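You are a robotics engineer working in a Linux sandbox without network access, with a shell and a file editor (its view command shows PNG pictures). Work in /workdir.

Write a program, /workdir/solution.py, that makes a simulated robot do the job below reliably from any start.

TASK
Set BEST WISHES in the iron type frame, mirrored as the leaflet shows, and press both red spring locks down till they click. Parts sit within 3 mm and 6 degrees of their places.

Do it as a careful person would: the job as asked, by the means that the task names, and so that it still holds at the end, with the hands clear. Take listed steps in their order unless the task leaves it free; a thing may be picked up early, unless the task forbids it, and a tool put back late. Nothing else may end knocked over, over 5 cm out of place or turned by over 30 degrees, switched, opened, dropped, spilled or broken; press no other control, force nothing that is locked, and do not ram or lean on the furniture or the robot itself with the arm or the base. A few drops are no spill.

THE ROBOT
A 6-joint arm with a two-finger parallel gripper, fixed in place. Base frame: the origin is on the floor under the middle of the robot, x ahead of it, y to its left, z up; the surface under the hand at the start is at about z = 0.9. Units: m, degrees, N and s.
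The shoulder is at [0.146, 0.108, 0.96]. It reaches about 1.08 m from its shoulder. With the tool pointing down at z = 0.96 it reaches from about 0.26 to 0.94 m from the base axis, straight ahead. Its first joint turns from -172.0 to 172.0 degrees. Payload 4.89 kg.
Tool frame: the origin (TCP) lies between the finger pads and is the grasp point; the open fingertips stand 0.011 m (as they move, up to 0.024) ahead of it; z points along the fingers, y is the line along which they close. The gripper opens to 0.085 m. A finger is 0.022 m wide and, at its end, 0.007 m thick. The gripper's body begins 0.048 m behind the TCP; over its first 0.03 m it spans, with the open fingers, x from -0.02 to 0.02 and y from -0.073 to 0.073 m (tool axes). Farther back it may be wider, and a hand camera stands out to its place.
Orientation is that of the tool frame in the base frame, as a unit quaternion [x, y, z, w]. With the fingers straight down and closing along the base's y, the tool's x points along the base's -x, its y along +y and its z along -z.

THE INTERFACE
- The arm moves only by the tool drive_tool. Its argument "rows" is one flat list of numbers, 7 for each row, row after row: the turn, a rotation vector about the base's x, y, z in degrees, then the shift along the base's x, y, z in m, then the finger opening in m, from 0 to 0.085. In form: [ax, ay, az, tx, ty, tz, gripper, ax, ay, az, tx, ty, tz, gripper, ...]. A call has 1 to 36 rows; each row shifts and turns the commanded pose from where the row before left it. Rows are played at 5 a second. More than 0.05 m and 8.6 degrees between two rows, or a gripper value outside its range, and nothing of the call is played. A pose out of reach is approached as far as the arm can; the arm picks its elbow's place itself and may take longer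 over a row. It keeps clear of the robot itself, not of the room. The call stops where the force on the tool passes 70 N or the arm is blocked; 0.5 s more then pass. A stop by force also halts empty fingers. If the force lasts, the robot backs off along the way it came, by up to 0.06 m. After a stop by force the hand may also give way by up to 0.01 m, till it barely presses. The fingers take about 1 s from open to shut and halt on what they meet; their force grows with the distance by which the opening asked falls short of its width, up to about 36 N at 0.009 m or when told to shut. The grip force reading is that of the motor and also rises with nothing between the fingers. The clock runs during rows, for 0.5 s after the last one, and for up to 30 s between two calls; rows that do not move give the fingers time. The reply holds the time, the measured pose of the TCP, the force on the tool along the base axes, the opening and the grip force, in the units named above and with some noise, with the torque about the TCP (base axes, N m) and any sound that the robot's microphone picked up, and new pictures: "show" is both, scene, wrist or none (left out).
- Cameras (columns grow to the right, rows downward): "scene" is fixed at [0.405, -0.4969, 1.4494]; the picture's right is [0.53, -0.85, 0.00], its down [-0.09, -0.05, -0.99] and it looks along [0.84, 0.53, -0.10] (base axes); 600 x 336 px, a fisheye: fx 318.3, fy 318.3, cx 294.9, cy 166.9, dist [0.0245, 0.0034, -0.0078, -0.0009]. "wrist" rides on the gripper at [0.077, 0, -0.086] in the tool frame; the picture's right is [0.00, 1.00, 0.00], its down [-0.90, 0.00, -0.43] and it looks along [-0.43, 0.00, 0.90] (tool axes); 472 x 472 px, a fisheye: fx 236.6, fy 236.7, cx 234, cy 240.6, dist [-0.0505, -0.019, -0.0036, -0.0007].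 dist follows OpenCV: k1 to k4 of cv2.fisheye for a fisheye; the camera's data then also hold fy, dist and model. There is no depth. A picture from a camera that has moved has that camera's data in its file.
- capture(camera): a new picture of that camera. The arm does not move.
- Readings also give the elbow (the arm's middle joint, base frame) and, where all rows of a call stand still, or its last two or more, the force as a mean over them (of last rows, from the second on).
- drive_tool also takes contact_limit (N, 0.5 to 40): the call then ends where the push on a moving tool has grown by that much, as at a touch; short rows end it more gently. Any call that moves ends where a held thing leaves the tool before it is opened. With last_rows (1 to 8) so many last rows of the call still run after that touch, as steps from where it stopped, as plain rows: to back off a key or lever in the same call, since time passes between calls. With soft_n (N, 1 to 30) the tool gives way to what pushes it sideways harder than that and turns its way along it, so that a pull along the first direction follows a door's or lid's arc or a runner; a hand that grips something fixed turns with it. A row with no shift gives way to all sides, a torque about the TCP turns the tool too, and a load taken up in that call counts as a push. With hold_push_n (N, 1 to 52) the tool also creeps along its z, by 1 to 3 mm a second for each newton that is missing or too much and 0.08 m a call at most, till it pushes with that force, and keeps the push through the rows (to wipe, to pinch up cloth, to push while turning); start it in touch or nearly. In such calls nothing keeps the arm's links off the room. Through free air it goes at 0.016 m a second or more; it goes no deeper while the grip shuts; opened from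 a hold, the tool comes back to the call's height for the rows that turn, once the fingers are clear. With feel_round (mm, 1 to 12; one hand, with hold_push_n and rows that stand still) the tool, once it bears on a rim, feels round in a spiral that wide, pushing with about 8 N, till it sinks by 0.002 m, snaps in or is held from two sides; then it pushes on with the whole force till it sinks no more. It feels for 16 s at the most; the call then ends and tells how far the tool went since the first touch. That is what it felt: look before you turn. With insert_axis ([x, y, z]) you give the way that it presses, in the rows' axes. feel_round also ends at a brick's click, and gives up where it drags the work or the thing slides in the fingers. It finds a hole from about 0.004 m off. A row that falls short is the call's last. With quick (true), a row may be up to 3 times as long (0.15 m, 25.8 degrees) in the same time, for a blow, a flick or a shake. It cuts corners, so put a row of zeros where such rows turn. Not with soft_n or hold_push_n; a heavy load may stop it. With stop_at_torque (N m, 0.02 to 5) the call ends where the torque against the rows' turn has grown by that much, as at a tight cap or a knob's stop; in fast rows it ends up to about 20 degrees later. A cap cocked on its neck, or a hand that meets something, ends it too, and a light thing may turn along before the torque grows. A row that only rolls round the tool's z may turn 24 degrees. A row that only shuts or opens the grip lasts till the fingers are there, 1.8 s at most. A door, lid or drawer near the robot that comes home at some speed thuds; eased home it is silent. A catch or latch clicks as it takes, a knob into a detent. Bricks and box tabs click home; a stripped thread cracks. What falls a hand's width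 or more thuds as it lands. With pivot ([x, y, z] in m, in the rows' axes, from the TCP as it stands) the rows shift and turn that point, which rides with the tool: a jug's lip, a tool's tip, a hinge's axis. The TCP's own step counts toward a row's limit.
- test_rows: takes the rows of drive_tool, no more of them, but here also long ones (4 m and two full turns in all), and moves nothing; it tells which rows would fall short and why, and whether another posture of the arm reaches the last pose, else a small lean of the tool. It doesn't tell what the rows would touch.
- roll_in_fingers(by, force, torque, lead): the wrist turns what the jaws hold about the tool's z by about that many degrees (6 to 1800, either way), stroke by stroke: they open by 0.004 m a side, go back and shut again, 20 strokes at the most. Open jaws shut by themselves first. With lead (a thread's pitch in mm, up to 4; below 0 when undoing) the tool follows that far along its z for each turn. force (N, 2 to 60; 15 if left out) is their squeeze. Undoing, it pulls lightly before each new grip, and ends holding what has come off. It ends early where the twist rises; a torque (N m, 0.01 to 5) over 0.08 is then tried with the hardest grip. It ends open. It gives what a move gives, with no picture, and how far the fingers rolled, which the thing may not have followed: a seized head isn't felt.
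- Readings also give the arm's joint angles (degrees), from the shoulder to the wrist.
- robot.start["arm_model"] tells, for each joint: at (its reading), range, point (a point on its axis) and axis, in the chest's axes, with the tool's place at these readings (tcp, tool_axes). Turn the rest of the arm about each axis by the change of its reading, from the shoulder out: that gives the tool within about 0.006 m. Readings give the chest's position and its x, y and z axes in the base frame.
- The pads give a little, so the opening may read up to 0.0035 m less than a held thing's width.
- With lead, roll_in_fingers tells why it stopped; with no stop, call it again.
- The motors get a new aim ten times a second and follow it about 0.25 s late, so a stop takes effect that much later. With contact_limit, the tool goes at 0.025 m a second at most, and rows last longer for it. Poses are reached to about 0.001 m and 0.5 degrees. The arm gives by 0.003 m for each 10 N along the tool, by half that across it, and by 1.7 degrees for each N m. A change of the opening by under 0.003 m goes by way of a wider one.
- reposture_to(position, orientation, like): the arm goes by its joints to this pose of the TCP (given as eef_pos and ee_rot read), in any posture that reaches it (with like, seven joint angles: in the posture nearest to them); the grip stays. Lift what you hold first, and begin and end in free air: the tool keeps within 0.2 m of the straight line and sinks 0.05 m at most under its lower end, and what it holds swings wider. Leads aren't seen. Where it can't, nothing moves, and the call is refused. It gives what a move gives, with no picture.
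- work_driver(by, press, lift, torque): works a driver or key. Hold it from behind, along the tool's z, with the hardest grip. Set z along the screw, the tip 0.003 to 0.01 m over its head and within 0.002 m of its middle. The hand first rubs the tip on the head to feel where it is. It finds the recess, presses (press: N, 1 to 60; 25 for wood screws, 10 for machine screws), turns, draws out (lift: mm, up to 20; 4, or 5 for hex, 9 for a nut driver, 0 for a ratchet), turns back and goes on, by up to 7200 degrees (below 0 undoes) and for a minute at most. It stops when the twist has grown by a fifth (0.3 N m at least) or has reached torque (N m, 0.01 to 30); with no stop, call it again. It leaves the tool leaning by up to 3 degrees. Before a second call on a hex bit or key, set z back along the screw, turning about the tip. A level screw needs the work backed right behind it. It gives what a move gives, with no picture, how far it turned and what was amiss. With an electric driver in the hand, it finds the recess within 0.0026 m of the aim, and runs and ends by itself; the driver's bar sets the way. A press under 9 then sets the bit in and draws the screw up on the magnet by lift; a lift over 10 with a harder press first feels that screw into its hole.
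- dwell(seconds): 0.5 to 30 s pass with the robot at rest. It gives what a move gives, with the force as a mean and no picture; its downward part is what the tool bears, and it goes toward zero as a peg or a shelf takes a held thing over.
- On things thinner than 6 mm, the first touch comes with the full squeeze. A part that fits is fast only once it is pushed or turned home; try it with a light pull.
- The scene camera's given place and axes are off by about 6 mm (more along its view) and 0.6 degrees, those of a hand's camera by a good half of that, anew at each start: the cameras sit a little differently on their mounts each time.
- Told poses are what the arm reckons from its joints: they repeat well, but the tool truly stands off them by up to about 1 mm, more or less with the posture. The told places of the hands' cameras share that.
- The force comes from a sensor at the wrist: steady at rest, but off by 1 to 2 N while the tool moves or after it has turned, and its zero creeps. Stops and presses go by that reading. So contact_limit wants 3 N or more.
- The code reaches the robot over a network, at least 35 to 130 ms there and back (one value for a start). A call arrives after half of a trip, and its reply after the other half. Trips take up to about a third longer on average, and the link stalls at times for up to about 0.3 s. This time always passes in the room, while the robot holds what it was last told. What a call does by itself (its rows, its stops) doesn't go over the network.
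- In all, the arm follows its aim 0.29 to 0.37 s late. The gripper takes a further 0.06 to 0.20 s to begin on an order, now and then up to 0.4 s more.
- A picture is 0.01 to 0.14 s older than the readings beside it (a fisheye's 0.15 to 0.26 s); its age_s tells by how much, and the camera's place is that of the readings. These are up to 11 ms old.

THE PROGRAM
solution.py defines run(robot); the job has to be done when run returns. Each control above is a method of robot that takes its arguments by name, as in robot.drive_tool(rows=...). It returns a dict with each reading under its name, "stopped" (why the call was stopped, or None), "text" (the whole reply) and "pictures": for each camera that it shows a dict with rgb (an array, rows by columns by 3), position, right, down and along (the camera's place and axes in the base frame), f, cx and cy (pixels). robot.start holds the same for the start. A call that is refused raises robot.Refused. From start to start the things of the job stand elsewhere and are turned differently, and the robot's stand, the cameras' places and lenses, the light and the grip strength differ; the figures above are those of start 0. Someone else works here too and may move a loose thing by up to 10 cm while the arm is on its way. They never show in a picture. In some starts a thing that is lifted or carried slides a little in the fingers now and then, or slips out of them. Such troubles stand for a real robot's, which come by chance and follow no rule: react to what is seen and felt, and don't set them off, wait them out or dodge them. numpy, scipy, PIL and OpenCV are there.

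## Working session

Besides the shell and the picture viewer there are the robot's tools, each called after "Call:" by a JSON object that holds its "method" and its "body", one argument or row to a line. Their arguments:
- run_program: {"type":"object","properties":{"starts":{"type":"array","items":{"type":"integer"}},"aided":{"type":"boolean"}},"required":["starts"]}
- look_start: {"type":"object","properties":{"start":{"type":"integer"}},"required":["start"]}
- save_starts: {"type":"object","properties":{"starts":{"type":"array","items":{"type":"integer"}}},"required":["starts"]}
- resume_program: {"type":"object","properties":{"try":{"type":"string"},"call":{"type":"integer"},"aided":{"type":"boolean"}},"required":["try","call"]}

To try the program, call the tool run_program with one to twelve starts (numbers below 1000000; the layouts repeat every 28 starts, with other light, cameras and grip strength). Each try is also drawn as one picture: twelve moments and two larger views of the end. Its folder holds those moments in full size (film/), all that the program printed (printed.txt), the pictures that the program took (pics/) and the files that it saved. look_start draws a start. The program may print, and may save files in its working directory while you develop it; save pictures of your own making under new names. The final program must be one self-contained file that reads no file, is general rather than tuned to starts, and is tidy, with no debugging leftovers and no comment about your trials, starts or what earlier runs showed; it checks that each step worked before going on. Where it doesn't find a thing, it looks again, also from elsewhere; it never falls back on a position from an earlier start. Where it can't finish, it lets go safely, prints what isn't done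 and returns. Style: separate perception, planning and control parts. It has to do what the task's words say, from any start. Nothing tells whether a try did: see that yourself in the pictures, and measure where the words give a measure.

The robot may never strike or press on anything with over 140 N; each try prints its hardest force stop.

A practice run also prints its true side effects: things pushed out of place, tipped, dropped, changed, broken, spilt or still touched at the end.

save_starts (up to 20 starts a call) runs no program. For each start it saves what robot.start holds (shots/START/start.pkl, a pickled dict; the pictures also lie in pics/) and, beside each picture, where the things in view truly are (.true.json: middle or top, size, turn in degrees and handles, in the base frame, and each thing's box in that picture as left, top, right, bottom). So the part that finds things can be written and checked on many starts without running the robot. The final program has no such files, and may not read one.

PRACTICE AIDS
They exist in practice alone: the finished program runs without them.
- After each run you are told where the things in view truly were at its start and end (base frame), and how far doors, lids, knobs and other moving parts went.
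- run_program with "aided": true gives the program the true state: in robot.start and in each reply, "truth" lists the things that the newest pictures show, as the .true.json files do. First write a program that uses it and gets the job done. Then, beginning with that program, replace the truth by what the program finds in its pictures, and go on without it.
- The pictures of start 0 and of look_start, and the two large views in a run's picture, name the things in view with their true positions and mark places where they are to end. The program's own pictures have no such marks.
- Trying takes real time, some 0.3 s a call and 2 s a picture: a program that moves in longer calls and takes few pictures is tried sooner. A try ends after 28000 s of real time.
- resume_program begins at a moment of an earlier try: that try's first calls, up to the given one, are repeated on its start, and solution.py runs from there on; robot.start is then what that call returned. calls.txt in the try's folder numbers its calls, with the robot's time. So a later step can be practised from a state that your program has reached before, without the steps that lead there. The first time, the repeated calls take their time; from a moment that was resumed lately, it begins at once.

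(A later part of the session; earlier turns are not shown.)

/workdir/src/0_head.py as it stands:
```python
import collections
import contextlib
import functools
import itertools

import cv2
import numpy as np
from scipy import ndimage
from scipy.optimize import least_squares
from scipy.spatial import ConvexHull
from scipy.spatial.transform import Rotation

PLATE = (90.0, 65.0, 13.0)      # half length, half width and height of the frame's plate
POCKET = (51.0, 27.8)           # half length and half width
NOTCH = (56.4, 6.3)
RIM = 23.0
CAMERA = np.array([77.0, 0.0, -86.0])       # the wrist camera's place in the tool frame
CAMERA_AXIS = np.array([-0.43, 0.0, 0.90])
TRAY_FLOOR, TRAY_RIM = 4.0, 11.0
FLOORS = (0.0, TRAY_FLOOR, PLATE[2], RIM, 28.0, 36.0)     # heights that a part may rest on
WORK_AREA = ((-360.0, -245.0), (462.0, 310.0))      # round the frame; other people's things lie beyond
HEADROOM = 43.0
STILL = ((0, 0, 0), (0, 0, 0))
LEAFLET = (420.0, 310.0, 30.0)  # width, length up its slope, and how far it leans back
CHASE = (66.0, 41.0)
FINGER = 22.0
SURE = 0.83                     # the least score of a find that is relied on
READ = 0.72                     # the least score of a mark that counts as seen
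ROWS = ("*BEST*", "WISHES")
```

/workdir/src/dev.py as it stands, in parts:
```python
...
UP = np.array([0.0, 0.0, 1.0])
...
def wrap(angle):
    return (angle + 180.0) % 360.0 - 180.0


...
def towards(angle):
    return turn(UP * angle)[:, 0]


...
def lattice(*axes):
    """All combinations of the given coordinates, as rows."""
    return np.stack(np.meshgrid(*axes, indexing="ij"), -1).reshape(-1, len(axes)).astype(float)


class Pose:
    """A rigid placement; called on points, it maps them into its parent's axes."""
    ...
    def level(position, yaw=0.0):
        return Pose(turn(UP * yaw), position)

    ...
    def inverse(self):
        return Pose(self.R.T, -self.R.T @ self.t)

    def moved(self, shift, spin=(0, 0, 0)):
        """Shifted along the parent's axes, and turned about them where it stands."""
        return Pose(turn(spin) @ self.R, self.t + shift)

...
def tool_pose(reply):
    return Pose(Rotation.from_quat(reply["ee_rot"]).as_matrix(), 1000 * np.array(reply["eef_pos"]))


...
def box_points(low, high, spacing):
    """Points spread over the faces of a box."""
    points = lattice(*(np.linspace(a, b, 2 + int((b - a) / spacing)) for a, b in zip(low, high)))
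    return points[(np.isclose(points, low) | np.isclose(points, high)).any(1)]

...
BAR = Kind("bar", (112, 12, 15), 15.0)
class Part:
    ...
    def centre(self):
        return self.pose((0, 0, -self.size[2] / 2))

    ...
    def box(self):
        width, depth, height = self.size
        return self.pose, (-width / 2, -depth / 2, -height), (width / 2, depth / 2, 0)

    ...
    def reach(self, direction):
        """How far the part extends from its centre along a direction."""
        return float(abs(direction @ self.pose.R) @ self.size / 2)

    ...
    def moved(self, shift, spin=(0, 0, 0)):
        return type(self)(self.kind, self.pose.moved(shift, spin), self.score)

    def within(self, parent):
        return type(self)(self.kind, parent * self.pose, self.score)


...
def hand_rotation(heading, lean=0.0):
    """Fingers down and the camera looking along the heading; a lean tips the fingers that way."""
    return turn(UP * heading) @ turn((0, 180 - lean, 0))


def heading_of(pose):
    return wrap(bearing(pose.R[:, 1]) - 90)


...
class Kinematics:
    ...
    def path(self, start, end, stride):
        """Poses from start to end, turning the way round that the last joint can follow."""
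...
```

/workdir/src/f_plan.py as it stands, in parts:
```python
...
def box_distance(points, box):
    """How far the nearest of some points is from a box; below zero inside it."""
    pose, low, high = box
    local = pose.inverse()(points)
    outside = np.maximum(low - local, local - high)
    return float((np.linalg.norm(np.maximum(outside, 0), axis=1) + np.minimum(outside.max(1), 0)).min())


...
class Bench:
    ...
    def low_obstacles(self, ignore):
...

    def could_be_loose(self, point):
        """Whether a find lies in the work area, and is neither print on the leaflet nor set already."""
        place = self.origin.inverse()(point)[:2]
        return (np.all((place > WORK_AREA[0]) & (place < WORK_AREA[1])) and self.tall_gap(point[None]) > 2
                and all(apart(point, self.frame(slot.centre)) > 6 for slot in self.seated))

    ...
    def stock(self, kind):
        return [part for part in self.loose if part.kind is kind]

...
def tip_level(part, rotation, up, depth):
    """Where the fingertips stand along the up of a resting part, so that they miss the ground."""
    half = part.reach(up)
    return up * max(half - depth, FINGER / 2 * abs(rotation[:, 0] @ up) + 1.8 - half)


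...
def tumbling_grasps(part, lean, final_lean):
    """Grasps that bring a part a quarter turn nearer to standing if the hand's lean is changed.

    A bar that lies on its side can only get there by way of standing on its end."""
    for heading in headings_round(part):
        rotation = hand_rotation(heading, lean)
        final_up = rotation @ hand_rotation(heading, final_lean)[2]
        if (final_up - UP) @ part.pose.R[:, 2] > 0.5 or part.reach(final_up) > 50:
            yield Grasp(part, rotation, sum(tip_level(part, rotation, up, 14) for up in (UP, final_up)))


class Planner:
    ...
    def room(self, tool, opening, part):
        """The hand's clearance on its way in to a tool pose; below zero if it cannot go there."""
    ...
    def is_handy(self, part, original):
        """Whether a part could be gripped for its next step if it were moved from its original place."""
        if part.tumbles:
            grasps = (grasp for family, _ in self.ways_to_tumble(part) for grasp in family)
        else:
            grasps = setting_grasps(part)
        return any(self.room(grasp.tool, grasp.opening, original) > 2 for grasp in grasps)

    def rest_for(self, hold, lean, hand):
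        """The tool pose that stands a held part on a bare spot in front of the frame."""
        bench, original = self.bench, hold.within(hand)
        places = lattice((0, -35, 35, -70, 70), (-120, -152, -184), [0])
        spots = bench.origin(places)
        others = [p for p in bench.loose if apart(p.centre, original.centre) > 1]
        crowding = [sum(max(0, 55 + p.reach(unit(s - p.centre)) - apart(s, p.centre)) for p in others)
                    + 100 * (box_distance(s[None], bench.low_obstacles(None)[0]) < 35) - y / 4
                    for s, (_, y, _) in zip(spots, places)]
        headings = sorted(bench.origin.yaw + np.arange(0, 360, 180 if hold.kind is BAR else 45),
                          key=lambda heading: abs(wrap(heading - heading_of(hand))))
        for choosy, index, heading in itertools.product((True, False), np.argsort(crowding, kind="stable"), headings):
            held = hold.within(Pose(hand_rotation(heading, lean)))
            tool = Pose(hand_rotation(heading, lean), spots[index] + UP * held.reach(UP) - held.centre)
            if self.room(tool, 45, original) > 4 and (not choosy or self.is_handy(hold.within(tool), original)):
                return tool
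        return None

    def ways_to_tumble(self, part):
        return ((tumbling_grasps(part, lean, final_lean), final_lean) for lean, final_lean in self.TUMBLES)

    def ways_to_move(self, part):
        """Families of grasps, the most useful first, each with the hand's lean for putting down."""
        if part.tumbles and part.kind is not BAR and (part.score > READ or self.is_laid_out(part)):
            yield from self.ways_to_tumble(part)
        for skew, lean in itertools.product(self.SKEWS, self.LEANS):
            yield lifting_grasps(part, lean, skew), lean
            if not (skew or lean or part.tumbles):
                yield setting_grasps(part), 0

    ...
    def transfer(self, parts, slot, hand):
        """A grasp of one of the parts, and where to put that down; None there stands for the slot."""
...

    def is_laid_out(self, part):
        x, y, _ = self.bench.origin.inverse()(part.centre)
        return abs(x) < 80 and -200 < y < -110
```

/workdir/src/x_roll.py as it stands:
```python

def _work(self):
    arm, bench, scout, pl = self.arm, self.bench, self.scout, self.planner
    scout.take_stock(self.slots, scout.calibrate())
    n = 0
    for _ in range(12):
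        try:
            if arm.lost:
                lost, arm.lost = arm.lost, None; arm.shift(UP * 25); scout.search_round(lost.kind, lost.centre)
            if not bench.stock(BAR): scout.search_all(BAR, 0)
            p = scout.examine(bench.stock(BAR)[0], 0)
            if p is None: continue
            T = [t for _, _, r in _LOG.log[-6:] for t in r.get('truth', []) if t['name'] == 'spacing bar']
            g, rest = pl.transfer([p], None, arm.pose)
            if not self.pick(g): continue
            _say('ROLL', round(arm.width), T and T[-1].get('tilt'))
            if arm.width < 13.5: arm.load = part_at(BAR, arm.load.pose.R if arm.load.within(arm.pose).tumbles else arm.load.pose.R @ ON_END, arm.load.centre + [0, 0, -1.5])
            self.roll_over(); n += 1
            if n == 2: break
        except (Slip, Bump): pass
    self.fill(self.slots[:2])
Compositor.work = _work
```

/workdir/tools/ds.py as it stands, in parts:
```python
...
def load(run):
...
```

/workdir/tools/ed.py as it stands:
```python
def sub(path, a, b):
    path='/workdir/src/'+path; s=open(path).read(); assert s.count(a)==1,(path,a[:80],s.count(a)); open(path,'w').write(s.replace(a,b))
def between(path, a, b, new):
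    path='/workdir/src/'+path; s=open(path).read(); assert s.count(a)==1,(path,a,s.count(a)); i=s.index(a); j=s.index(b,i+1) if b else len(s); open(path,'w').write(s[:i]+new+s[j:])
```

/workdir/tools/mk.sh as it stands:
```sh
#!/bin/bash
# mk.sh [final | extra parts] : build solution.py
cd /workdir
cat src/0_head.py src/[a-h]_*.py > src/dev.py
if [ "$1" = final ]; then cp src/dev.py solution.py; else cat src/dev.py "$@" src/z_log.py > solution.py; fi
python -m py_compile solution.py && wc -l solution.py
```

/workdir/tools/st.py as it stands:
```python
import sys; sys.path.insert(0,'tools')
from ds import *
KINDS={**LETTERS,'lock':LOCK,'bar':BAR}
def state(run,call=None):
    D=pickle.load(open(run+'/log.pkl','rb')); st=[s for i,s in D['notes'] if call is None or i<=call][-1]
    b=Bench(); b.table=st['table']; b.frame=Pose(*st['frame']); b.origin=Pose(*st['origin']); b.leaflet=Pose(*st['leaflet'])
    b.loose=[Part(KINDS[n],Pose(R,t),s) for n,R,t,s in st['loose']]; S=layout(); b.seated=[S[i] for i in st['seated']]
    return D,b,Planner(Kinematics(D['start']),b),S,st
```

Call:
{"method": "run_program", "body": {
  "starts": [16,19],
  "aided": true
}}

```text
start 16: the program ran to its end; ended at 469 s after 258 calls; force stops 0; side effects: none; picture: runs/022_start16/film.png
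truly, at the start (base frame, m): spacing bar middle [0.56, -0.184, 0.907], turned 143.0 degrees; diamond block middle [0.633, -0.077, 0.912], turned 6.0 degrees; letter t block middle [0.615, -0.435, 0.916], turned -77.0 degrees; letter s block middle [0.573, -0.114, 0.912], turned 138.0 degrees; letter e block middle [0.566, -0.252, 0.912], turned 98.0 degrees; letter b block middle [0.767, -0.353, 0.912], turned -10.0 degrees; diamond block middle [0.791, -0.314, 0.912], turned 120.0 degrees; letter s block middle [0.782, -0.167, 0.916], turned 35.0 degrees; letter e block middle [0.49, -0.562, 0.912], turned -161.0 degrees; letter h block middle [0.61, -0.156, 0.912], turned -51.0 degrees; letter s block middle [0.649, -0.129, 0.912], turned 148.0 degrees; letter i block middle [0.729, -0.379, 0.912], turned 29.0 degrees; letter w block middle [0.702, -0.047, 0.912], turned 4.0 degrees; spring lock middle [0.499, -0.225, 0.91], turned 59.0 degrees; spring lock middle [0.386, -0.292, 0.91], turned 177.0 degrees; iron type frame middle [0.682, -0.286, 0.911], turned -135.0 degrees
truly, at the end (base frame, m): spacing bar middle [0.682, -0.286, 0.92], turned -135.0 degrees; diamond block middle [0.725, -0.267, 0.925], turned -135.0 degrees; letter t block middle [0.615, -0.435, 0.916], turned -77.0 degrees; letter s block middle [0.573, -0.114, 0.912], turned 138.0 degrees; letter e block middle [0.566, -0.252, 0.912], turned 98.0 degrees; letter b block middle [0.767, -0.353, 0.912], turned -10.0 degrees; diamond block middle [0.791, -0.314, 0.912], turned 120.0 degrees; letter s block middle [0.782, -0.167, 0.916], turned 35.0 degrees; letter e block middle [0.49, -0.562, 0.912], turned -161.0 degrees; letter h block middle [0.61, -0.156, 0.912], turned -51.0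 degrees; letter s block middle [0.649, -0.129, 0.912], turned 148.0 degrees; letter i block middle [0.729, -0.379, 0.912], turned 29.0 degrees; letter w block middle [0.702, -0.047, 0.912], turned 4.0 degrees; spring lock middle [0.498, -0.227, 0.91], turned 60.0 degrees; spring lock middle [0.386, -0.292, 0.91], turned 177.0 degrees; iron type frame middle [0.682, -0.286, 0.911], turned -135.0 degrees
Not done: set T, set S, set E, set B, set *, set S, set E, set H, set S, set I, set W, set lock, set lock, click a lock, click a lock

start 19: the program ran to its end; ended at 312 s after 165 calls; force stops 0; side effects: none; picture: runs/022_start19/film.png
truly, at the start (base frame, m): spacing bar middle [0.569, -0.128, 0.907], turned 46.0 degrees; diamond block middle [0.761, -0.268, 0.912], turned -49.0 degrees; letter t block middle [0.552, -0.577, 0.912], turned -68.0 degrees; letter s block middle [0.667, -0.059, 0.916], turned 21.0 degrees; letter e block middle [0.625, -0.143, 0.912], turned -125.0 degrees; letter b block middle [0.59, -0.028, 0.912], turned -118.0 degrees; diamond block middle [0.519, -0.248, 0.912], turned -39.0 degrees; letter s block middle [0.411, -0.227, 0.912], turned 7.0 degrees; letter e block middle [0.556, -0.464, 0.916], turned 71.0 degrees; letter h block middle [0.774, 0.036, 0.912], turned 1.0 degrees; letter s block middle [0.571, -0.193, 0.912], turned -99.0 degrees; letter i block middle [0.675, -0.358, 0.912], turned 163.0 degrees; letter w block middle [0.772, -0.139, 0.916], turned -36.0 degrees; spring lock middle [0.485, -0.208, 0.91], turned 15.0 degrees; spring lock middle [0.736, -0.333, 0.91], turned -22.0 degrees; iron type frame middle [0.647, -0.251, 0.911], turned -135.0 degrees
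truly, at the end (base frame, m): spacing bar middle [0.647, -0.251, 0.92], turned 45.0 degrees; diamond block middle [0.761, -0.268, 0.912], turned -49.0 degrees; letter t block middle [0.552, -0.577, 0.912], turned -68.0 degrees; letter s block middle [0.667, -0.059, 0.916], turned 21.0 degrees; letter e block middle [0.625, -0.143, 0.912], turned -125.0 degrees; letter b block middle [0.59, -0.028, 0.912], turned -118.0 degrees; diamond block middle [0.69, -0.232, 0.925], turned 45.0 degrees; letter s block middle [0.411, -0.227, 0.912], turned 7.0 degrees; letter e block middle [0.556, -0.464, 0.916], turned 71.0 degrees; letter h block middle [0.774, 0.036, 0.912], turned 1.0 degrees; letter s block middle [0.571, -0.193, 0.912], turned -99.0 degrees; letter i block middle [0.675, -0.358, 0.912], turned 163.0 degrees; letter w block middle [0.772, -0.139, 0.916], turned -36.0 degrees; spring lock middle [0.485, -0.208, 0.91], turned 15.0 degrees; spring lock middle [0.736, -0.333, 0.91], turned -22.0 degrees; iron type frame middle [0.647, -0.251, 0.911], turned -135.0 degrees
Not done: set T, set S, set E, set B, set *, set S, set E, set H, set S, set I, set W, set lock, set lock, click a lock, click a lock
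```

```bash
cd /workdir && for s in 16 19; do echo == $s; grep -E 'ROLL|False|RAISED|!' runs/022_start$s/trace.txt | sed 's/  */ /g' | cut -c1-150; done
```

```text
== 16
c70 t131 ROLL 12 0
c90 t178 pick G(bar~[ 34.8 -184. 55.9] 0.00 h-90 l-50 w12) -> False w22.7 
c175 t336 ROLL 12 0
c194 t372 pick G(bar~[ 35. -184. 55.5] 0.00 h90 l-50 w12) -> False w22.7 
== 19
c70 t144 ROLL 12 0
c101 t207 ROLL 15 90
```

```bash
cd /workdir && tail -n +4 runs/022_start16/trace.txt | sed 's/  */ /g' | cut -c1-150 | head -24; python - <<'P'
import sys; sys.path.insert(0,'tools')
from st import *
D,b,pl,S,st=state('runs/022_start16',70)
pose=None
for i in range(79,90):
    n,kw,r=D['log'][i]
    p=tool_pose(D['log'][i-1][2]); out=[]
    for row in np.reshape(kw['rows'],(-1,7)):
        p=p.moved(row[3:6]*1000,row[:3]); out.append(np.round([*b.origin.inverse()(p.t),wrap(heading_of(p)-b.origin.yaw),np.degrees(np.arcsin(p.R[:, 2] @ towards(heading_of(p))))]).astype(int).tolist())
    print(i+1,len(out),out[::max(1,len(out)//5)],out[-1], r['stopped'], r.get('heard'), [(t['name'],t.get('middle'),t.get('tilt')) for t in r.get('truth',[]) if 'bar' in t['name']])
P
```

```text
c62 t118 take_stock . . -> None | **BEEHILOSSSTWbll cpu30
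c66 t124 examine bar[ 14.1 -158.5 7.5] 0.92 . -> bar[ 13.6 -158.6 7.5] 0.96 
c70 t131 pick G(bar[ 13.6 -158.6 7.5] 0.96 h97 l0 w12) -> True w12.0 
c70 t131 ROLL 12 0
c75 t139 put_down [ 35.3 -184. 25.9] -> bar~[ 35. -184. 6.1] 0.00 
c75 t139 put_aside -> bar~[ 35. -184. 6.1] 0.00 
c79 t150 pick G(bar~[ 35. -184. 6.1] 0.00 h0 l35 w15) -> True w12.0 
c84 t160 put_down [ 56.2 -184. 111.5] -> bar~[ 34.8 -184. 55.9] 0.00 
c90 t178 pick G(bar~[ 34.8 -184. 55.9] 0.00 h-90 l-50 w12) -> False w22.7 
c90 t178 roll_over -> None 
c102 t205 examine bar~[ 34.8 -184. 55.9] 0.00 . -> None cpu5
c106 t216 examine bar[ -6.5 -182.4 4.2] 0.83 . -> None 
c167 t300 search_all bar . -> None | **BEEHILOSSSTWbll cpu25
c171 t329 examine bar[ -35.7 -178.5 7.5] 0.86 . -> bar[ -35.8 -178.6 7.5] 0.96 
c175 t336 pick G(bar[ -35.8 -178.6 7.5] 0.96 h-180 l0 w12) -> True w12.0 
c175 t336 ROLL 12 0
c180 t343 put_down [ 56.4 -184. 26.2] -> bar~[ 35. -184. 6.2] 0.00 
c180 t343 put_aside -> bar~[ 35. -184. 6.2] 0.00 
c184 t354 pick G(bar~[ 35. -184. 6.2] 0.00 h-0 l35 w15) -> True w12.0 
c189 t363 put_down [ 56.1 -184. 111.5] -> bar~[ 35. -184. 55.5] 0.00 
c194 t372 pick G(bar~[ 35. -184. 55.5] 0.00 h90 l-50 w12) -> False w22.7 
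c194 t372 roll_over -> None 
c206 t396 examine bar~[ 35. -184. 55.5] 0.00 -44.9 -> None 
c216 t406 search_round bar . -> None | **BEEHILOSSSTWbll cpu4
80 15 [[-28, -184, 71, 0, 35], [-7, -184, 92, 0, 12], [14, -184, 113, 0, -10], [35, -184, 134, 0, -33], [56, -184, 155, 0, -55]] [56, -184, 123, 0, -55] None None [('spacing bar', None, 78)]
81 9 [[56, -184, 122, 0, -55], [56, -184, 120, 0, -55], [56, -184, 118, 0, -55], [56, -184, 116, 0, -55], [56, -184, 115, 0, -55], [56, -184, 113, 0, -55], [56, -184, 111, 0, -55], [56, -184, 109, 0, -55], [56, -184, 107, 0, -55]] [56, -184, 107, 0, -55] stopped in row 9: the force on the tool changed by as much as was asked; the commanded pose now lies on the row's line, as far along as the tool got None [('spacing bar', None, 78)]
82 1 [[56, -184, 111, 0, -55]] [56, -184, 111, 0, -55] None None [('spacing bar', None, 78)]
83 1 [[56, -184, 111, 0, -55]] [56, -184, 111, 0, -55] None None [('spacing bar', None, 0)]
84 1 [[72, -184, 141, 0, -55]] [72, -184, 141, 0, -55] None None [('spacing bar', None, 0)]
85 36 [[61, -167, 141, 0, -47], [0, -60, 142, 8, 0], [0, -60, 142, 63, 0], [0, -60, 142, 119, 0], [0, -60, 142, 175, 0], [0, -60, 142, -130, 0]] [0, -60, 142, -130, 0] None None [('spacing bar', None, 0)]
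86 14 [[1, -60, 142, -122, 0], [1, -60, 142, -106, 0], [1, -60, 142, -90, 0], [11, -103, 142, -90, -14], [21, -146, 142, -90, -28], [30, -189, 142, -90, -43], [35, -211, 129, -90, -50]] [35, -211, 129, -90, -50] None None [('spacing bar', None, 0)]
87 5 [[35, -209, 126, -90, -50], [35, -208, 122, -90, -50], [35, -206, 119, -90, -50], [35, -205, 116, -90, -50], [35, -203, 113, -90, -50]] [35, -203, 113, -90, -50] None None [('spacing bar', None, 0)]
88 1 [[34, -203, 113, -90, -50]] [34, -203, 113, -90, -50] None None [('spacing bar', None, 0)]
89 1 [[35, -204, 113, -90, -50]] [35, -204, 113, -90, -50] None None [('spacing bar', None, 0)]
90 1 [[34, -215, 138, -90, -50]] [34, -215, 138, -90, -50] None None [('spacing bar', None, 0)]
```

```bash
cd /workdir && python - <<'E'
import sys; sys.path.insert(0,'/workdir/tools')
from ed import *
sub('f_plan.py','sum(tip_level(part, rotation, up, 14) for up in (UP, final_up))','sum(tip_level(part, rotation, up, 52) for up in (UP, final_up))')
E
sed -i 's/    self.fill(self.slots\[:2\])//; s/n == 2/n == 3/' src/x_roll.py; tools/mk.sh src/x_roll.py
```

```text
1882 solution.py
```

Call:
{"method": "run_program", "body": {
  "starts": [16,18],
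  "aided": true
}}

```text
start 16: the program ran to its end; ended at 450 s after 233 calls; force stops 0; side effects: none; picture: runs/023_start16/film.png
truly, at the start (base frame, m): spacing bar middle [0.56, -0.184, 0.907], turned 143.0 degrees; diamond block middle [0.633, -0.077, 0.912], turned 6.0 degrees; letter t block middle [0.615, -0.435, 0.916], turned -77.0 degrees; letter s block middle [0.573, -0.114, 0.912], turned 138.0 degrees; letter e block middle [0.566, -0.252, 0.912], turned 98.0 degrees; letter b block middle [0.767, -0.353, 0.912], turned -10.0 degrees; diamond block middle [0.791, -0.314, 0.912], turned 120.0 degrees; letter s block middle [0.782, -0.167, 0.916], turned 35.0 degrees; letter e block middle [0.49, -0.562, 0.912], turned -161.0 degrees; letter h block middle [0.61, -0.156, 0.912], turned -51.0 degrees; letter s block middle [0.649, -0.129, 0.912], turned 148.0 degrees; letter i block middle [0.729, -0.379, 0.912], turned 29.0 degrees; letter w block middle [0.702, -0.047, 0.912], turned 4.0 degrees; spring lock middle [0.499, -0.225, 0.91], turned 59.0 degrees; spring lock middle [0.386, -0.292, 0.91], turned 177.0 degrees; iron type frame middle [0.682, -0.286, 0.911], turned -135.0 degrees
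truly, at the end (base frame, m): spacing bar middle [0.561, -0.152, 0.906], turned -134.0 degrees; diamond block middle [0.633, -0.077, 0.912], turned 6.0 degrees; letter t block middle [0.615, -0.435, 0.916], turned -77.0 degrees; letter s block middle [0.572, -0.111, 0.912], turned 136.0 degrees; letter e block middle [0.566, -0.252, 0.912], turned 98.0 degrees; letter b block middle [0.767, -0.353, 0.912], turned -10.0 degrees; diamond block middle [0.791, -0.314, 0.912], turned 120.0 degrees; letter s block middle [0.782, -0.167, 0.916], turned 35.0 degrees; letter e block middle [0.49, -0.562, 0.912], turned -161.0 degrees; letter h block middle [0.61, -0.156, 0.912], turned -51.0 degrees; letter s block middle [0.649, -0.129, 0.912], turned 148.0 degrees; letter i block middle [0.729, -0.379, 0.912], turned 29.0 degrees; letter w block middle [0.702, -0.047, 0.912], turned 4.0 degrees; spring lock middle [0.499, -0.226, 0.91], turned 60.0 degrees; spring lock middle [0.386, -0.292, 0.91], turned 177.0 degrees; iron type frame middle [0.682, -0.286, 0.911], turned -135.0 degrees
Not done: set bar, set *, set T, set S, set E, set B, set *, set S, set E, set H, set S, set I, set W, set lock, set lock, click a lock, click a lock

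start 18: the program ran to its end; ended at 298 s after 155 calls; force stops 0; side effects: none; picture: runs/023_start18/film.png
truly, at the start (base frame, m): spacing bar middle [0.464, -0.102, 0.907], turned -22.0 degrees; diamond block middle [0.839, -0.04, 0.916], turned 60.0 degrees; letter t block middle [0.644, -0.275, 0.912], turned -162.0 degrees; letter s block middle [0.866, 0.011, 0.912], turned 5.0 degrees; letter e block middle [0.314, -0.326, 0.912], turned 53.0 degrees; letter b block middle [0.745, -0.177, 0.912], turned 3.0 degrees; diamond block middle [0.669, -0.226, 0.912], turned -11.0 degrees; letter s block middle [0.55, -0.019, 0.912], turned -3.0 degrees; letter e block middle [0.541, -0.234, 0.912], turned -164.0 degrees; letter h block middle [0.73, 0.138, 0.912], turned 139.0 degrees; letter s block middle [0.521, -0.081, 0.912], turned -67.0 degrees; letter i block middle [0.347, -0.289, 0.912], turned -46.0 degrees; letter w block middle [0.791, -0.059, 0.916], turned 102.0 degrees; spring lock middle [0.528, 0.017, 0.91], turned -145.0 degrees; spring lock middle [0.697, -0.199, 0.91], turned -140.0 degrees; iron type frame middle [0.612, -0.145, 0.911], turned -135.0 degrees
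truly, at the end (base frame, m): spacing bar middle [0.456, -0.086, 0.906], turned -135.0 degrees; diamond block middle [0.839, -0.04, 0.916], turned 60.0 degrees; letter t block middle [0.644, -0.275, 0.912], turned -162.0 degrees; letter s block middle [0.866, 0.011, 0.912], turned 5.0 degrees; letter b block middle [0.745, -0.177, 0.912], turned 3.0 degrees; diamond block middle [0.669, -0.226, 0.912], turned -11.0 degrees; letter s block middle [0.55, -0.019, 0.912], turned -3.0 degrees; letter e block middle [0.541, -0.234, 0.912], turned -164.0 degrees; letter h block middle [0.73, 0.138, 0.912], turned 139.0 degrees; letter s block middle [0.521, -0.081, 0.912], turned -67.0 degrees; letter i block middle [0.347, -0.289, 0.912], turned -46.0 degrees; letter w block middle [0.791, -0.059, 0.916], turned 102.0 degrees; spring lock middle [0.528, 0.017, 0.91], turned -145.0 degrees; spring lock middle [0.697, -0.199, 0.91], turned -140.0 degrees; iron type frame middle [0.612, -0.145, 0.911], turned -135.0 degrees; letter o block middle [0.422, -0.267, 0.916], turned -141.0 degrees
Not done: set bar, set *, set T, set S, set E, set B, set *, set S, set E, set H, set S, set I, set W, set lock, set lock, click a lock, click a lock
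```

```bash
cd /workdir && for s in 16 18; do echo == $s; grep -E 'ROLL|False|RAISED|!|56\.|55\.' runs/023_start$s/trace.txt | sed 's/  */ /g' | cut -c1-150; done
```

```text
== 16
c66 t118 ROLL 12 0
c81 t146 put_down [ 55.7 -184. 75.1] -> bar~[ 35. -184. 56.] 0.00 
c86 t156 pick G(bar~[ 35. -184. 56.] 0.00 h90 l-50 w12) -> False w22.7 
c98 t181 examine bar~[ 35. -184. 56.] 0.00 . -> None cpu9
c171 t324 ROLL 15 90
c186 t351 put_down [ 55.8 -184. 75.1] -> bar~[ 34.9 -184. 56.6] 0.00 
c192 t369 pick G(bar~[ 34.9 -184. 56.6] 0.00 h-90 l-50 w12) -> False w22.7 
c204 t397 examine bar~[ 34.9 -184. 56.6] 0.00 . -> None 
c212 t413 ROLL 15 90
c226 t438 put_down [ 55.6 -184. 75.1] -> bar~[ 35.4 -184. 56.4] 0.00 
c231 t448 pick G(bar~[ 35.4 -184. 56.4] 0.00 h90 l-50 w12) -> False w24.0 
== 18
c68 t124 ROLL 12 0
c82 t152 put_down [ 50.9 -152. 78. ] -> bar~[ 69.4 -152. 56.3] 0.00 
c86 t160 pick G(bar~[ 69.4 -152. 56.3] 0.00 h90 l40 w12) -> True w14.8 
c99 t187 ROLL 15 90
c113 t214 put_down [ 50.9 -152. 78. ] -> bar~[ 70.2 -152. 56.3] 0.00 
c117 t221 pick G(bar~[ 70.2 -152. 56.3] 0.00 h90 l40 w12) -> True w12.0 
c130 t248 ROLL 12 []
c144 t274 put_down [ 50.9 -152. 78. ] -> bar~[ 69.8 -152. 55.1] 0.00 
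c148 t285 pick G(bar~[ 69.8 -152. 55.1] 0.00 h90 l-50 w12) -> True w14.8 
```

```bash
cd /workdir && python - <<'P'
import sys; sys.path.insert(0,'tools')
from st import *
for run,a,b_ in (('runs/023_start16',71,82),('runs/023_start18',72,83)):
  D,b,pl,S,st=state(run,66)
  for i in range(a,b_):
    n,kw,r=D['log'][i]
    if 'rows' not in kw: continue
    p=tool_pose(r)
    print(i+1,len(kw['rows'])//7,np.round([*b.origin.inverse()(p.t),wrap(heading_of(p)-b.origin.yaw),np.degrees(np.arcsin(p.R[:, 2] @ towards(heading_of(p))))],1),'w%.1f'%(1000*r['grip_width']),r['finger_force'], bool(r['stopped']), [(np.round(b.origin.inverse()(1000*np.array(t.get('middle',t.get('position',t.get('centre',[0,0,0]))))),1),t.get('tilt')) for t in r.get('truth',[]) if 'bar' in t['name']])
print([t for t in r['truth'] if 'bar' in t['name']])
P
```

```text
72 8 [  60.10 -183.80   43.00 -179.80   39.80] w26.0 0.1 False [(array([  34.70, -185.40,   18.60]), 12)]
73 5 [  54.00 -183.90   26.80 -179.80   39.80] w26.0 0.1 False [(array([  34.70, -185.40,   18.60]), 12)]
74 1 [  54.10 -184.00   26.80  179.90   40.00] w12.0 23.8 False [(array([  34.70, -184.00,   18.60]), 12)]
75 1 [  62.60 -185.00   52.10  179.90   40.00] w12.0 23.8 False [(array([  43.20, -185.40,   43.60]), 12)]
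76 36 [  56.00 -182.20   86.60   -0.20  -49.90] w12.0 23.8 False [(array([  47.40, -182.50,   67.60]), 102)]
77 1 [  56.10 -182.30   86.60   -0.20  -49.80] w12.0 23.6 False [(array([  47.40, -182.50,   67.60]), 102)]
78 8 [  56.00 -183.50   75.20   -0.20  -49.90] w12.0 23.7 True [(array([  47.40, -183.90,   55.60]), 102)]
79 1 [  56.00 -183.50   75.20   -0.10  -50.00] w12.0 24.1 False [(array([  47.40, -183.90,   55.60]), 102)]
80 1 [  56.00 -183.50   75.20   -0.10  -50.20] w22.0 0.1 False [(array([  99.10, -215.70,    5.60]), 90)]
81 1 [  69.50 -183.90  105.50   -0.20  -50.20] w22.0 0.1 False [(array([  99.10, -215.70,    5.60]), 90)]
82 16 [  34.90 -157.10   91.20   90.10  -50.10] w22.7 0.1 False [(array([  99.10, -215.70,    5.60]), 90)]
73 1 [  69.40 -151.40   59.70  179.90   -0.00] w22.0 0.0 False [(array([  70.40, -151.00,    6.90]), 0)]
74 32 [  98.20 -151.90   41.10    0.20  -50.20] w26.0 0.0 False [(array([  70.40, -151.00,    6.90]), 0)]
75 5 [  91.80 -151.30   24.80    0.20  -50.10] w26.0 0.1 False [(array([  70.40, -151.00,    6.90]), 0)]
76 1 [  91.80 -151.30   24.70    0.20  -50.10] w12.0 30.5 False [(array([  70.40, -151.00,    7.90]), 0)]
77 1 [ 103.50 -152.40   49.80    0.00  -49.90] w12.0 30.1 False [(array([  81.70, -152.40,   31.90]), 0)]
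78 15 [  50.50 -152.20   90.00    0.20   39.90] w12.0 30.8 False [(array([  68.30, -151.70,   68.90]), 90)]
79 8 [  50.20 -151.40   77.30   -0.20   40.10] w12.0 30.7 True [(array([  67.60, -151.00,   55.90]), 90)]
80 1 [  50.20 -151.40   77.30   -0.20   40.10] w12.0 30.9 False [(array([  67.60, -151.00,   55.90]), 90)]
81 1 [  50.20 -151.40   77.40   -0.20   40.10] w22.0 0.1 False [(array([  68.30, -151.70,   55.90]), 90)]
82 1 [  40.10 -151.50  108.00   -0.20   39.90] w22.0 0.0 False [(array([  68.30, -151.70,   55.90]), 90)]
83 16 [  69.50 -176.40   94.40   89.80   40.30] w23.6 0.1 False [(array([  68.30, -151.70,   55.90]), 90)]
[{'name': 'spacing bar', 'centre': [0.456, -0.086, 0.956], 'size': [0.112, 0.012, 0.015], 'yaw': 45.0, 'tilt': 90, 'foot_top_z': [0.9, 1.012]}]
```

```bash
cd /workdir && python - <<'P'
import sys,glob,json; sys.path.insert(0,'tools')
from st import *
seen=set()
for s in range(0,20):
    fs=glob.glob(f'shots/{s}/pics/*wrist*.true.json')
    if not fs: continue
    T=json.load(open(fs[0])); T=T if isinstance(T,list) else T.get('things',T)
    fr=[t for t in T if 'iron' in t['name']]
    if not fr: continue
    F=Pose.level(1000*np.array(fr[0]['centre']),fr[0]['yaw'])
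    print(s,[(np.round(F.inverse()(1000*np.array(t['centre']))[:2]).tolist(),t['size'],t['yaw']-fr[0]['yaw']) for t in T if 'tray' in t['name']])
P
```

```text
14 [([206.0, -16.0], [0.125, 0.25, 0.011], 3.0)]
16 []
18 []
19 []
```

```bash
cd /workdir && python - <<'P'
import sys,glob,json,pickle; sys.path.insert(0,'tools')
from st import *
for run in sorted(glob.glob('runs/008_*')+glob.glob('runs/017_*')+glob.glob('runs/018_*')+glob.glob('runs/021_*')):
    try: D=pickle.load(open(run+'/log.pkl','rb'))
    except Exception as e: continue
    T={}
    for n,kw,r in D['log'][:62]:
        for t in r.get('truth',[]) or []:
            if 'iron' in t['name'] or 'tray' in t['name']: T[(t['name'],tuple(np.round(t['centre'],2)))]=t
    fr=[t for t in T.values() if 'iron' in t['name']]
    if not fr: continue
    F=Pose.level(1000*np.array(fr[0]['centre']),fr[0]['yaw'])
    print(run[5:],[(np.round(F.inverse()(1000*np.array(t['centre']))[:2]).tolist(),t['yaw']-fr[0]['yaw']) for t in T.values() if 'tray' in t['name']])
P
```

```text
008_start0 [([-195.0, -20.0], 0.0), ([192.0, -44.0], -7.0)]
008_start1 [([195.0, -20.0], 0.0), ([-178.0, -86.0], 2.0)]
008_start10 [([230.0, 15.0], -4.0), ([-205.0, -34.0], -1.0)]
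008_start11 [([-194.0, -21.0], 0.0), ([195.0, -20.0], 0.0)]
008_start13 [([-194.0, -21.0], 0.0), ([195.0, -20.0], 0.0)]
008_start14 [([206.0, -16.0], 3.0), ([-195.0, -20.0], 0.0)]
008_start3 [([194.0, -45.0], 5.0), ([-195.0, -20.0], 0.0)]
008_start4 [([226.0, -22.0], -6.0), ([-194.0, -21.0], 0.0)]
008_start5 [([170.0, 6.0], 0.0), ([-195.0, -20.0], 0.0)]
008_start7 [([-194.0, -21.0], 0.0), ([195.0, -20.0], 0.0)]
008_start8 [([-187.0, -4.0], 4.0), ([195.0, -20.0], 0.0)]
008_start9 [([195.0, -20.0], 0.0), ([-195.0, -79.0], 3.0)]
017_start12 [([-175.0, -33.0], -1.0), ([194.0, -21.0], 0.0)]
017_start15 [([-206.0, 8.0], -4.0), ([195.0, -20.0], 0.0)]
017_start5 [([170.0, 6.0], 0.0), ([-195.0, -20.0], 0.0)]
017_start6 [([199.0, 4.0], 0.0), ([-195.0, -20.0], 0.0)]
018_start16 [([-197.0, 2.0], 1.0), ([195.0, -20.0], 0.0)]
018_start17 [([-195.0, -20.0], 0.0), ([194.0, -21.0], 0.0)]
018_start19 [([-195.0, -20.0], 0.0), ([195.0, -20.0], 0.0)]
021_start16 [([-197.0, 2.0], 1.0), ([195.0, -20.0], 0.0)]
021_start18 [([195.0, -20.0], 0.0), ([-194.0, -21.0], 0.0)]
```

```bash
cd /workdir && python - <<'E'
import sys; sys.path.insert(0,'/workdir/tools')
from ed import *
between('f_plan.py','    def rest_for(self','    def ways_to_tumble','''    def rest_for(self, hold, lean, hand):
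        """The tool pose that stands a held part on a bare spot in front of the frame."""
        bench, original, costs = self.bench, hold.within(hand), []
        for heading in bench.origin.yaw + np.arange(0, 360, 45):
            stance = Pose(hand_rotation(heading, lean))
            held = hold.within(stance)
            for spot in bench.origin(lattice(range(-80, 81, 20), range(-200, -100, 16), [0])):
                tool = stance.moved(spot + UP * held.reach(UP) - held.centre)
                cost = bench.crowding(hold.within(tool), original) + abs(wrap(heading - heading_of(hand))) / 30
                costs += [(cost, tool)] * bool(np.isfinite(cost))
        tools = [tool for _, tool in sorted(costs, key=lambda pair: pair[0])[:120]]
        for choosy, tool in itertools.product((True, False), tools):
            if self.room(tool, 45, original) > 4 and (not choosy or self.is_handy(hold.within(tool), original)):
                return tool
        return None

''')
between('f_plan.py','''
    def is_laid_out''',None,'')
sub('f_plan.py','self.is_laid_out(part)','self.bench.is_laid_out(part.centre[None])')
sub('f_plan.py','''    def could_be_loose(self''','''    def is_laid_out(self, points):
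        """Whether points lie on the bare strip in front of the frame, between the trays."""
        places = self.origin.inverse()(points)[:, :2]
        return bool(np.all((places > FRONT_STRIP[0]) & (places < FRONT_STRIP[1])))

    def crowding(self, part, ignore):
        """How hemmed in a part would be on that strip, or near to the table's edge; infinite if it does not fit."""
        points = part.pose(box_points(*part.box[1:], 8))
        gaps = np.array([box_distance(points, box) for box in self.low_obstacles(ignore)])
        if not self.is_laid_out(points) or gaps.min() < 6:
            return np.inf
        return np.maximum(45 - gaps, 0).sum() - self.origin.inverse()(part.centre)[1] / 4

    def could_be_loose(self''')
sub('0_head.py','HEADROOM =','FRONT_STRIP = ((-103.0, -215.0), (103.0, -80.0))    # where parts are put down to be gripped anew\nHEADROOM =')
E
tools/mk.sh src/x_roll.py; python - <<'P'
import sys,time; sys.path.insert(0,'tools')
from st import *
for run in ('runs/023_start16','runs/023_start18','runs/022_start19'):
    D,b,pl,S,st=state(run,64)
    hand=tool_pose(D['log'][63][2])
    bar=b.stock(BAR)[0]; t=time.time()
    g,rest=pl.transfer([bar],None,hand); p=g.hold.within(rest)
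    print(b.origin.inverse()(p.centre),p.pose.yaw-b.origin.yaw,time.time()-t)
    for q in b.loose[:4]:
        t=time.time(); g,rest=pl.transfer([q],None,hand); print('  ',q.kind.name,b.origin.inverse()(g.hold.within(rest).centre),round(time.time()-t,1))
P
```

```text
1890 solution.py
[  20.00 -152.00    7.50] 270.0 1.0390925407409668
   I [ -80.00 -104.00   11.50] 0.8
   E [ -40.00 -104.00   11.50] 0.8
   E [  80.00 -104.00   11.50] 0.8
   B [  80.00 -120.00   11.50] 0.7Traceback (most recent call last):
  File "<stdin>", line 5, in <module>
  File "/workdir/src/dev.py", line 105, in tool_pose
    return Pose(Rotation.from_quat(reply["ee_rot"]).as_matrix(), 1000 * np.array(reply["eef_pos"]))
                                   ~~~~~^^^^^^^^^^
KeyError: 'ee_rot'
```

Call:
{"method": "run_program", "body": {
  "starts": [16],
  "aided": true
}}

```text
start 16: the program ran to its end; ended at 322 s after 155 calls; force stops 0; side effects: none; picture: runs/024_start16/film.png
truly, at the start (base frame, m): spacing bar middle [0.56, -0.184, 0.907], turned 143.0 degrees; diamond block middle [0.633, -0.077, 0.912], turned 6.0 degrees; letter t block middle [0.615, -0.435, 0.916], turned -77.0 degrees; letter s block middle [0.573, -0.114, 0.912], turned 138.0 degrees; letter e block middle [0.566, -0.252, 0.912], turned 98.0 degrees; letter b block middle [0.767, -0.353, 0.912], turned -10.0 degrees; diamond block middle [0.791, -0.314, 0.912], turned 120.0 degrees; letter s block middle [0.782, -0.167, 0.916], turned 35.0 degrees; letter e block middle [0.49, -0.562, 0.912], turned -161.0 degrees; letter h block middle [0.61, -0.156, 0.912], turned -51.0 degrees; letter s block middle [0.649, -0.129, 0.912], turned 148.0 degrees; letter i block middle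 [0.729, -0.379, 0.912], turned 29.0 degrees; letter w block middle [0.702, -0.047, 0.912], turned 4.0 degrees; spring lock middle [0.499, -0.225, 0.91], turned 59.0 degrees; spring lock middle [0.386, -0.292, 0.91], turned 177.0 degrees; iron type frame middle [0.682, -0.286, 0.911], turned -135.0 degrees
truly, at the end (base frame, m): spacing bar middle [0.561, -0.194, 0.906], turned 135.0 degrees; diamond block middle [0.633, -0.077, 0.912], turned 6.0 degrees; letter t block middle [0.615, -0.435, 0.916], turned -77.0 degrees; letter s block middle [0.573, -0.114, 0.912], turned 138.0 degrees; letter e block middle [0.566, -0.252, 0.912], turned 98.0 degrees; letter b block middle [0.767, -0.353, 0.912], turned -10.0 degrees; diamond block middle [0.791, -0.314, 0.912], turned 120.0 degrees; letter s block middle [0.782, -0.167, 0.916], turned 35.0 degrees; letter e block middle [0.49, -0.562, 0.912], turned -161.0 degrees; letter h block middle [0.61, -0.156, 0.912], turned -51.0 degrees; letter s block middle [0.649, -0.129, 0.912], turned 148.0 degrees; letter i block middle [0.729, -0.379, 0.912], turned 29.0 degrees; letter w block middle [0.702, -0.047, 0.912], turned 4.0 degrees; spring lock middle [0.499, -0.225, 0.91], turned 59.0 degrees; spring lock middle [0.386, -0.292, 0.91], turned 177.0 degrees; iron type frame middle [0.682, -0.286, 0.911], turned -135.0 degrees
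Not done: set bar, set *, set T, set S, set E, set B, set *, set S, set E, set H, set S, set I, set W, set lock, set lock, click a lock, click a lock
```

```bash
cd /workdir && for s in 16; do echo == $s; tail -n +4 runs/024_start$s/trace.txt | sed 's/  */ /g' | cut -c1-150; done
```

```text
== 16
c62 t115 examine bar[ 14.1 -158.5 7.5] 0.92 . -> bar[ 13.8 -158.5 7.5] 0.95 
c66 t123 pick G(bar[ 13.8 -158.5 7.5] 0.95 h97 l0 w12) -> True w12.0 
c66 t123 ROLL 12 0
c71 t130 put_down [ 20. -151.4 25.4] -> bar~[ 20. -152. 6.] 0.00 
c71 t130 put_aside -> bar~[ 20. -152. 6.] 0.00 
c75 t143 pick G(bar~[ 20. -152. 6.] 0.00 h-90 l-50 w15) -> True w12.0 
c80 t153 put_down [ 33.6 -138.4 78. ] -> bar~[ 20. -152. 56.9] 0.00 
c84 t164 pick G(bar~[ 20. -152. 56.9] 0.00 h135 l-50 w12) -> True w14.7 
c89 t175 put_down [ 20. -171.1 26.9] -> bar[ 20. -152.4 7.2] 0.00 
c89 t175 roll_over -> None 
c93 t180 examine bar[ 20. -152.4 7.2] 0.00 . -> bar[ 20.2 -151.9 7.5] 0.92 
c97 t189 pick G(bar[ 20.2 -151.9 7.5] 0.92 h90 l0 w12) -> True w14.7 
c97 t189 ROLL 15 90
c102 t197 put_down [ 20. -151.7 27.1] -> bar~[ 20. -152. 6.1] 0.00 
c102 t197 put_aside -> bar~[ 20. -152. 6.1] 0.00 
c106 t209 pick G(bar~[ 20. -152. 6.1] 0.00 h-90 l-50 w15) -> True w14.7 
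c112 t227 put_down [ 6.4 -138.4 78. ] -> bar~[ 20.1 -152.1 55.5] 0.00 
c116 t236 pick G(bar~[ 20.1 -152.1 55.5] 0.00 h45 l40 w12) -> True w12.0 
c122 t252 put_down [ 20. -174. 25.3] -> bar[ 20. -152. 7.] 0.00 
c122 t252 roll_over -> None 
c126 t260 examine bar[ 20. -152. 7.] 0.00 . -> bar[ 19.6 -152.6 7.5] 0.96 
c130 t268 pick G(bar[ 19.6 -152.6 7.5] 0.96 h90 l0 w12) -> True w12.0 
c130 t268 ROLL 12 180
c135 t276 put_down [ 20. -152.1 26.3] -> bar~[ 20. -152. 6.4] 0.00 
c135 t276 put_aside -> bar~[ 20. -152. 6.4] 0.00 
c139 t288 pick G(bar~[ 20. -152. 6.4] 0.00 h-90 l-50 w15) -> True w12.0 
c144 t298 put_down [ 33.4 -138.6 78.1] -> bar~[ 19.5 -152.5 56.1] 0.00 
c148 t309 pick G(bar~[ 19.5 -152.5 56.1] 0.00 h135 l-50 w13) -> True w14.7 
c153 t320 put_down [ 20. -171.2 26.9] -> bar[ 20. -151.5 7.9] 0.00 
c153 t320 roll_over -> None 
```

```bash
cd /workdir && tools/mk.sh
```

```text
1868 solution.py
```

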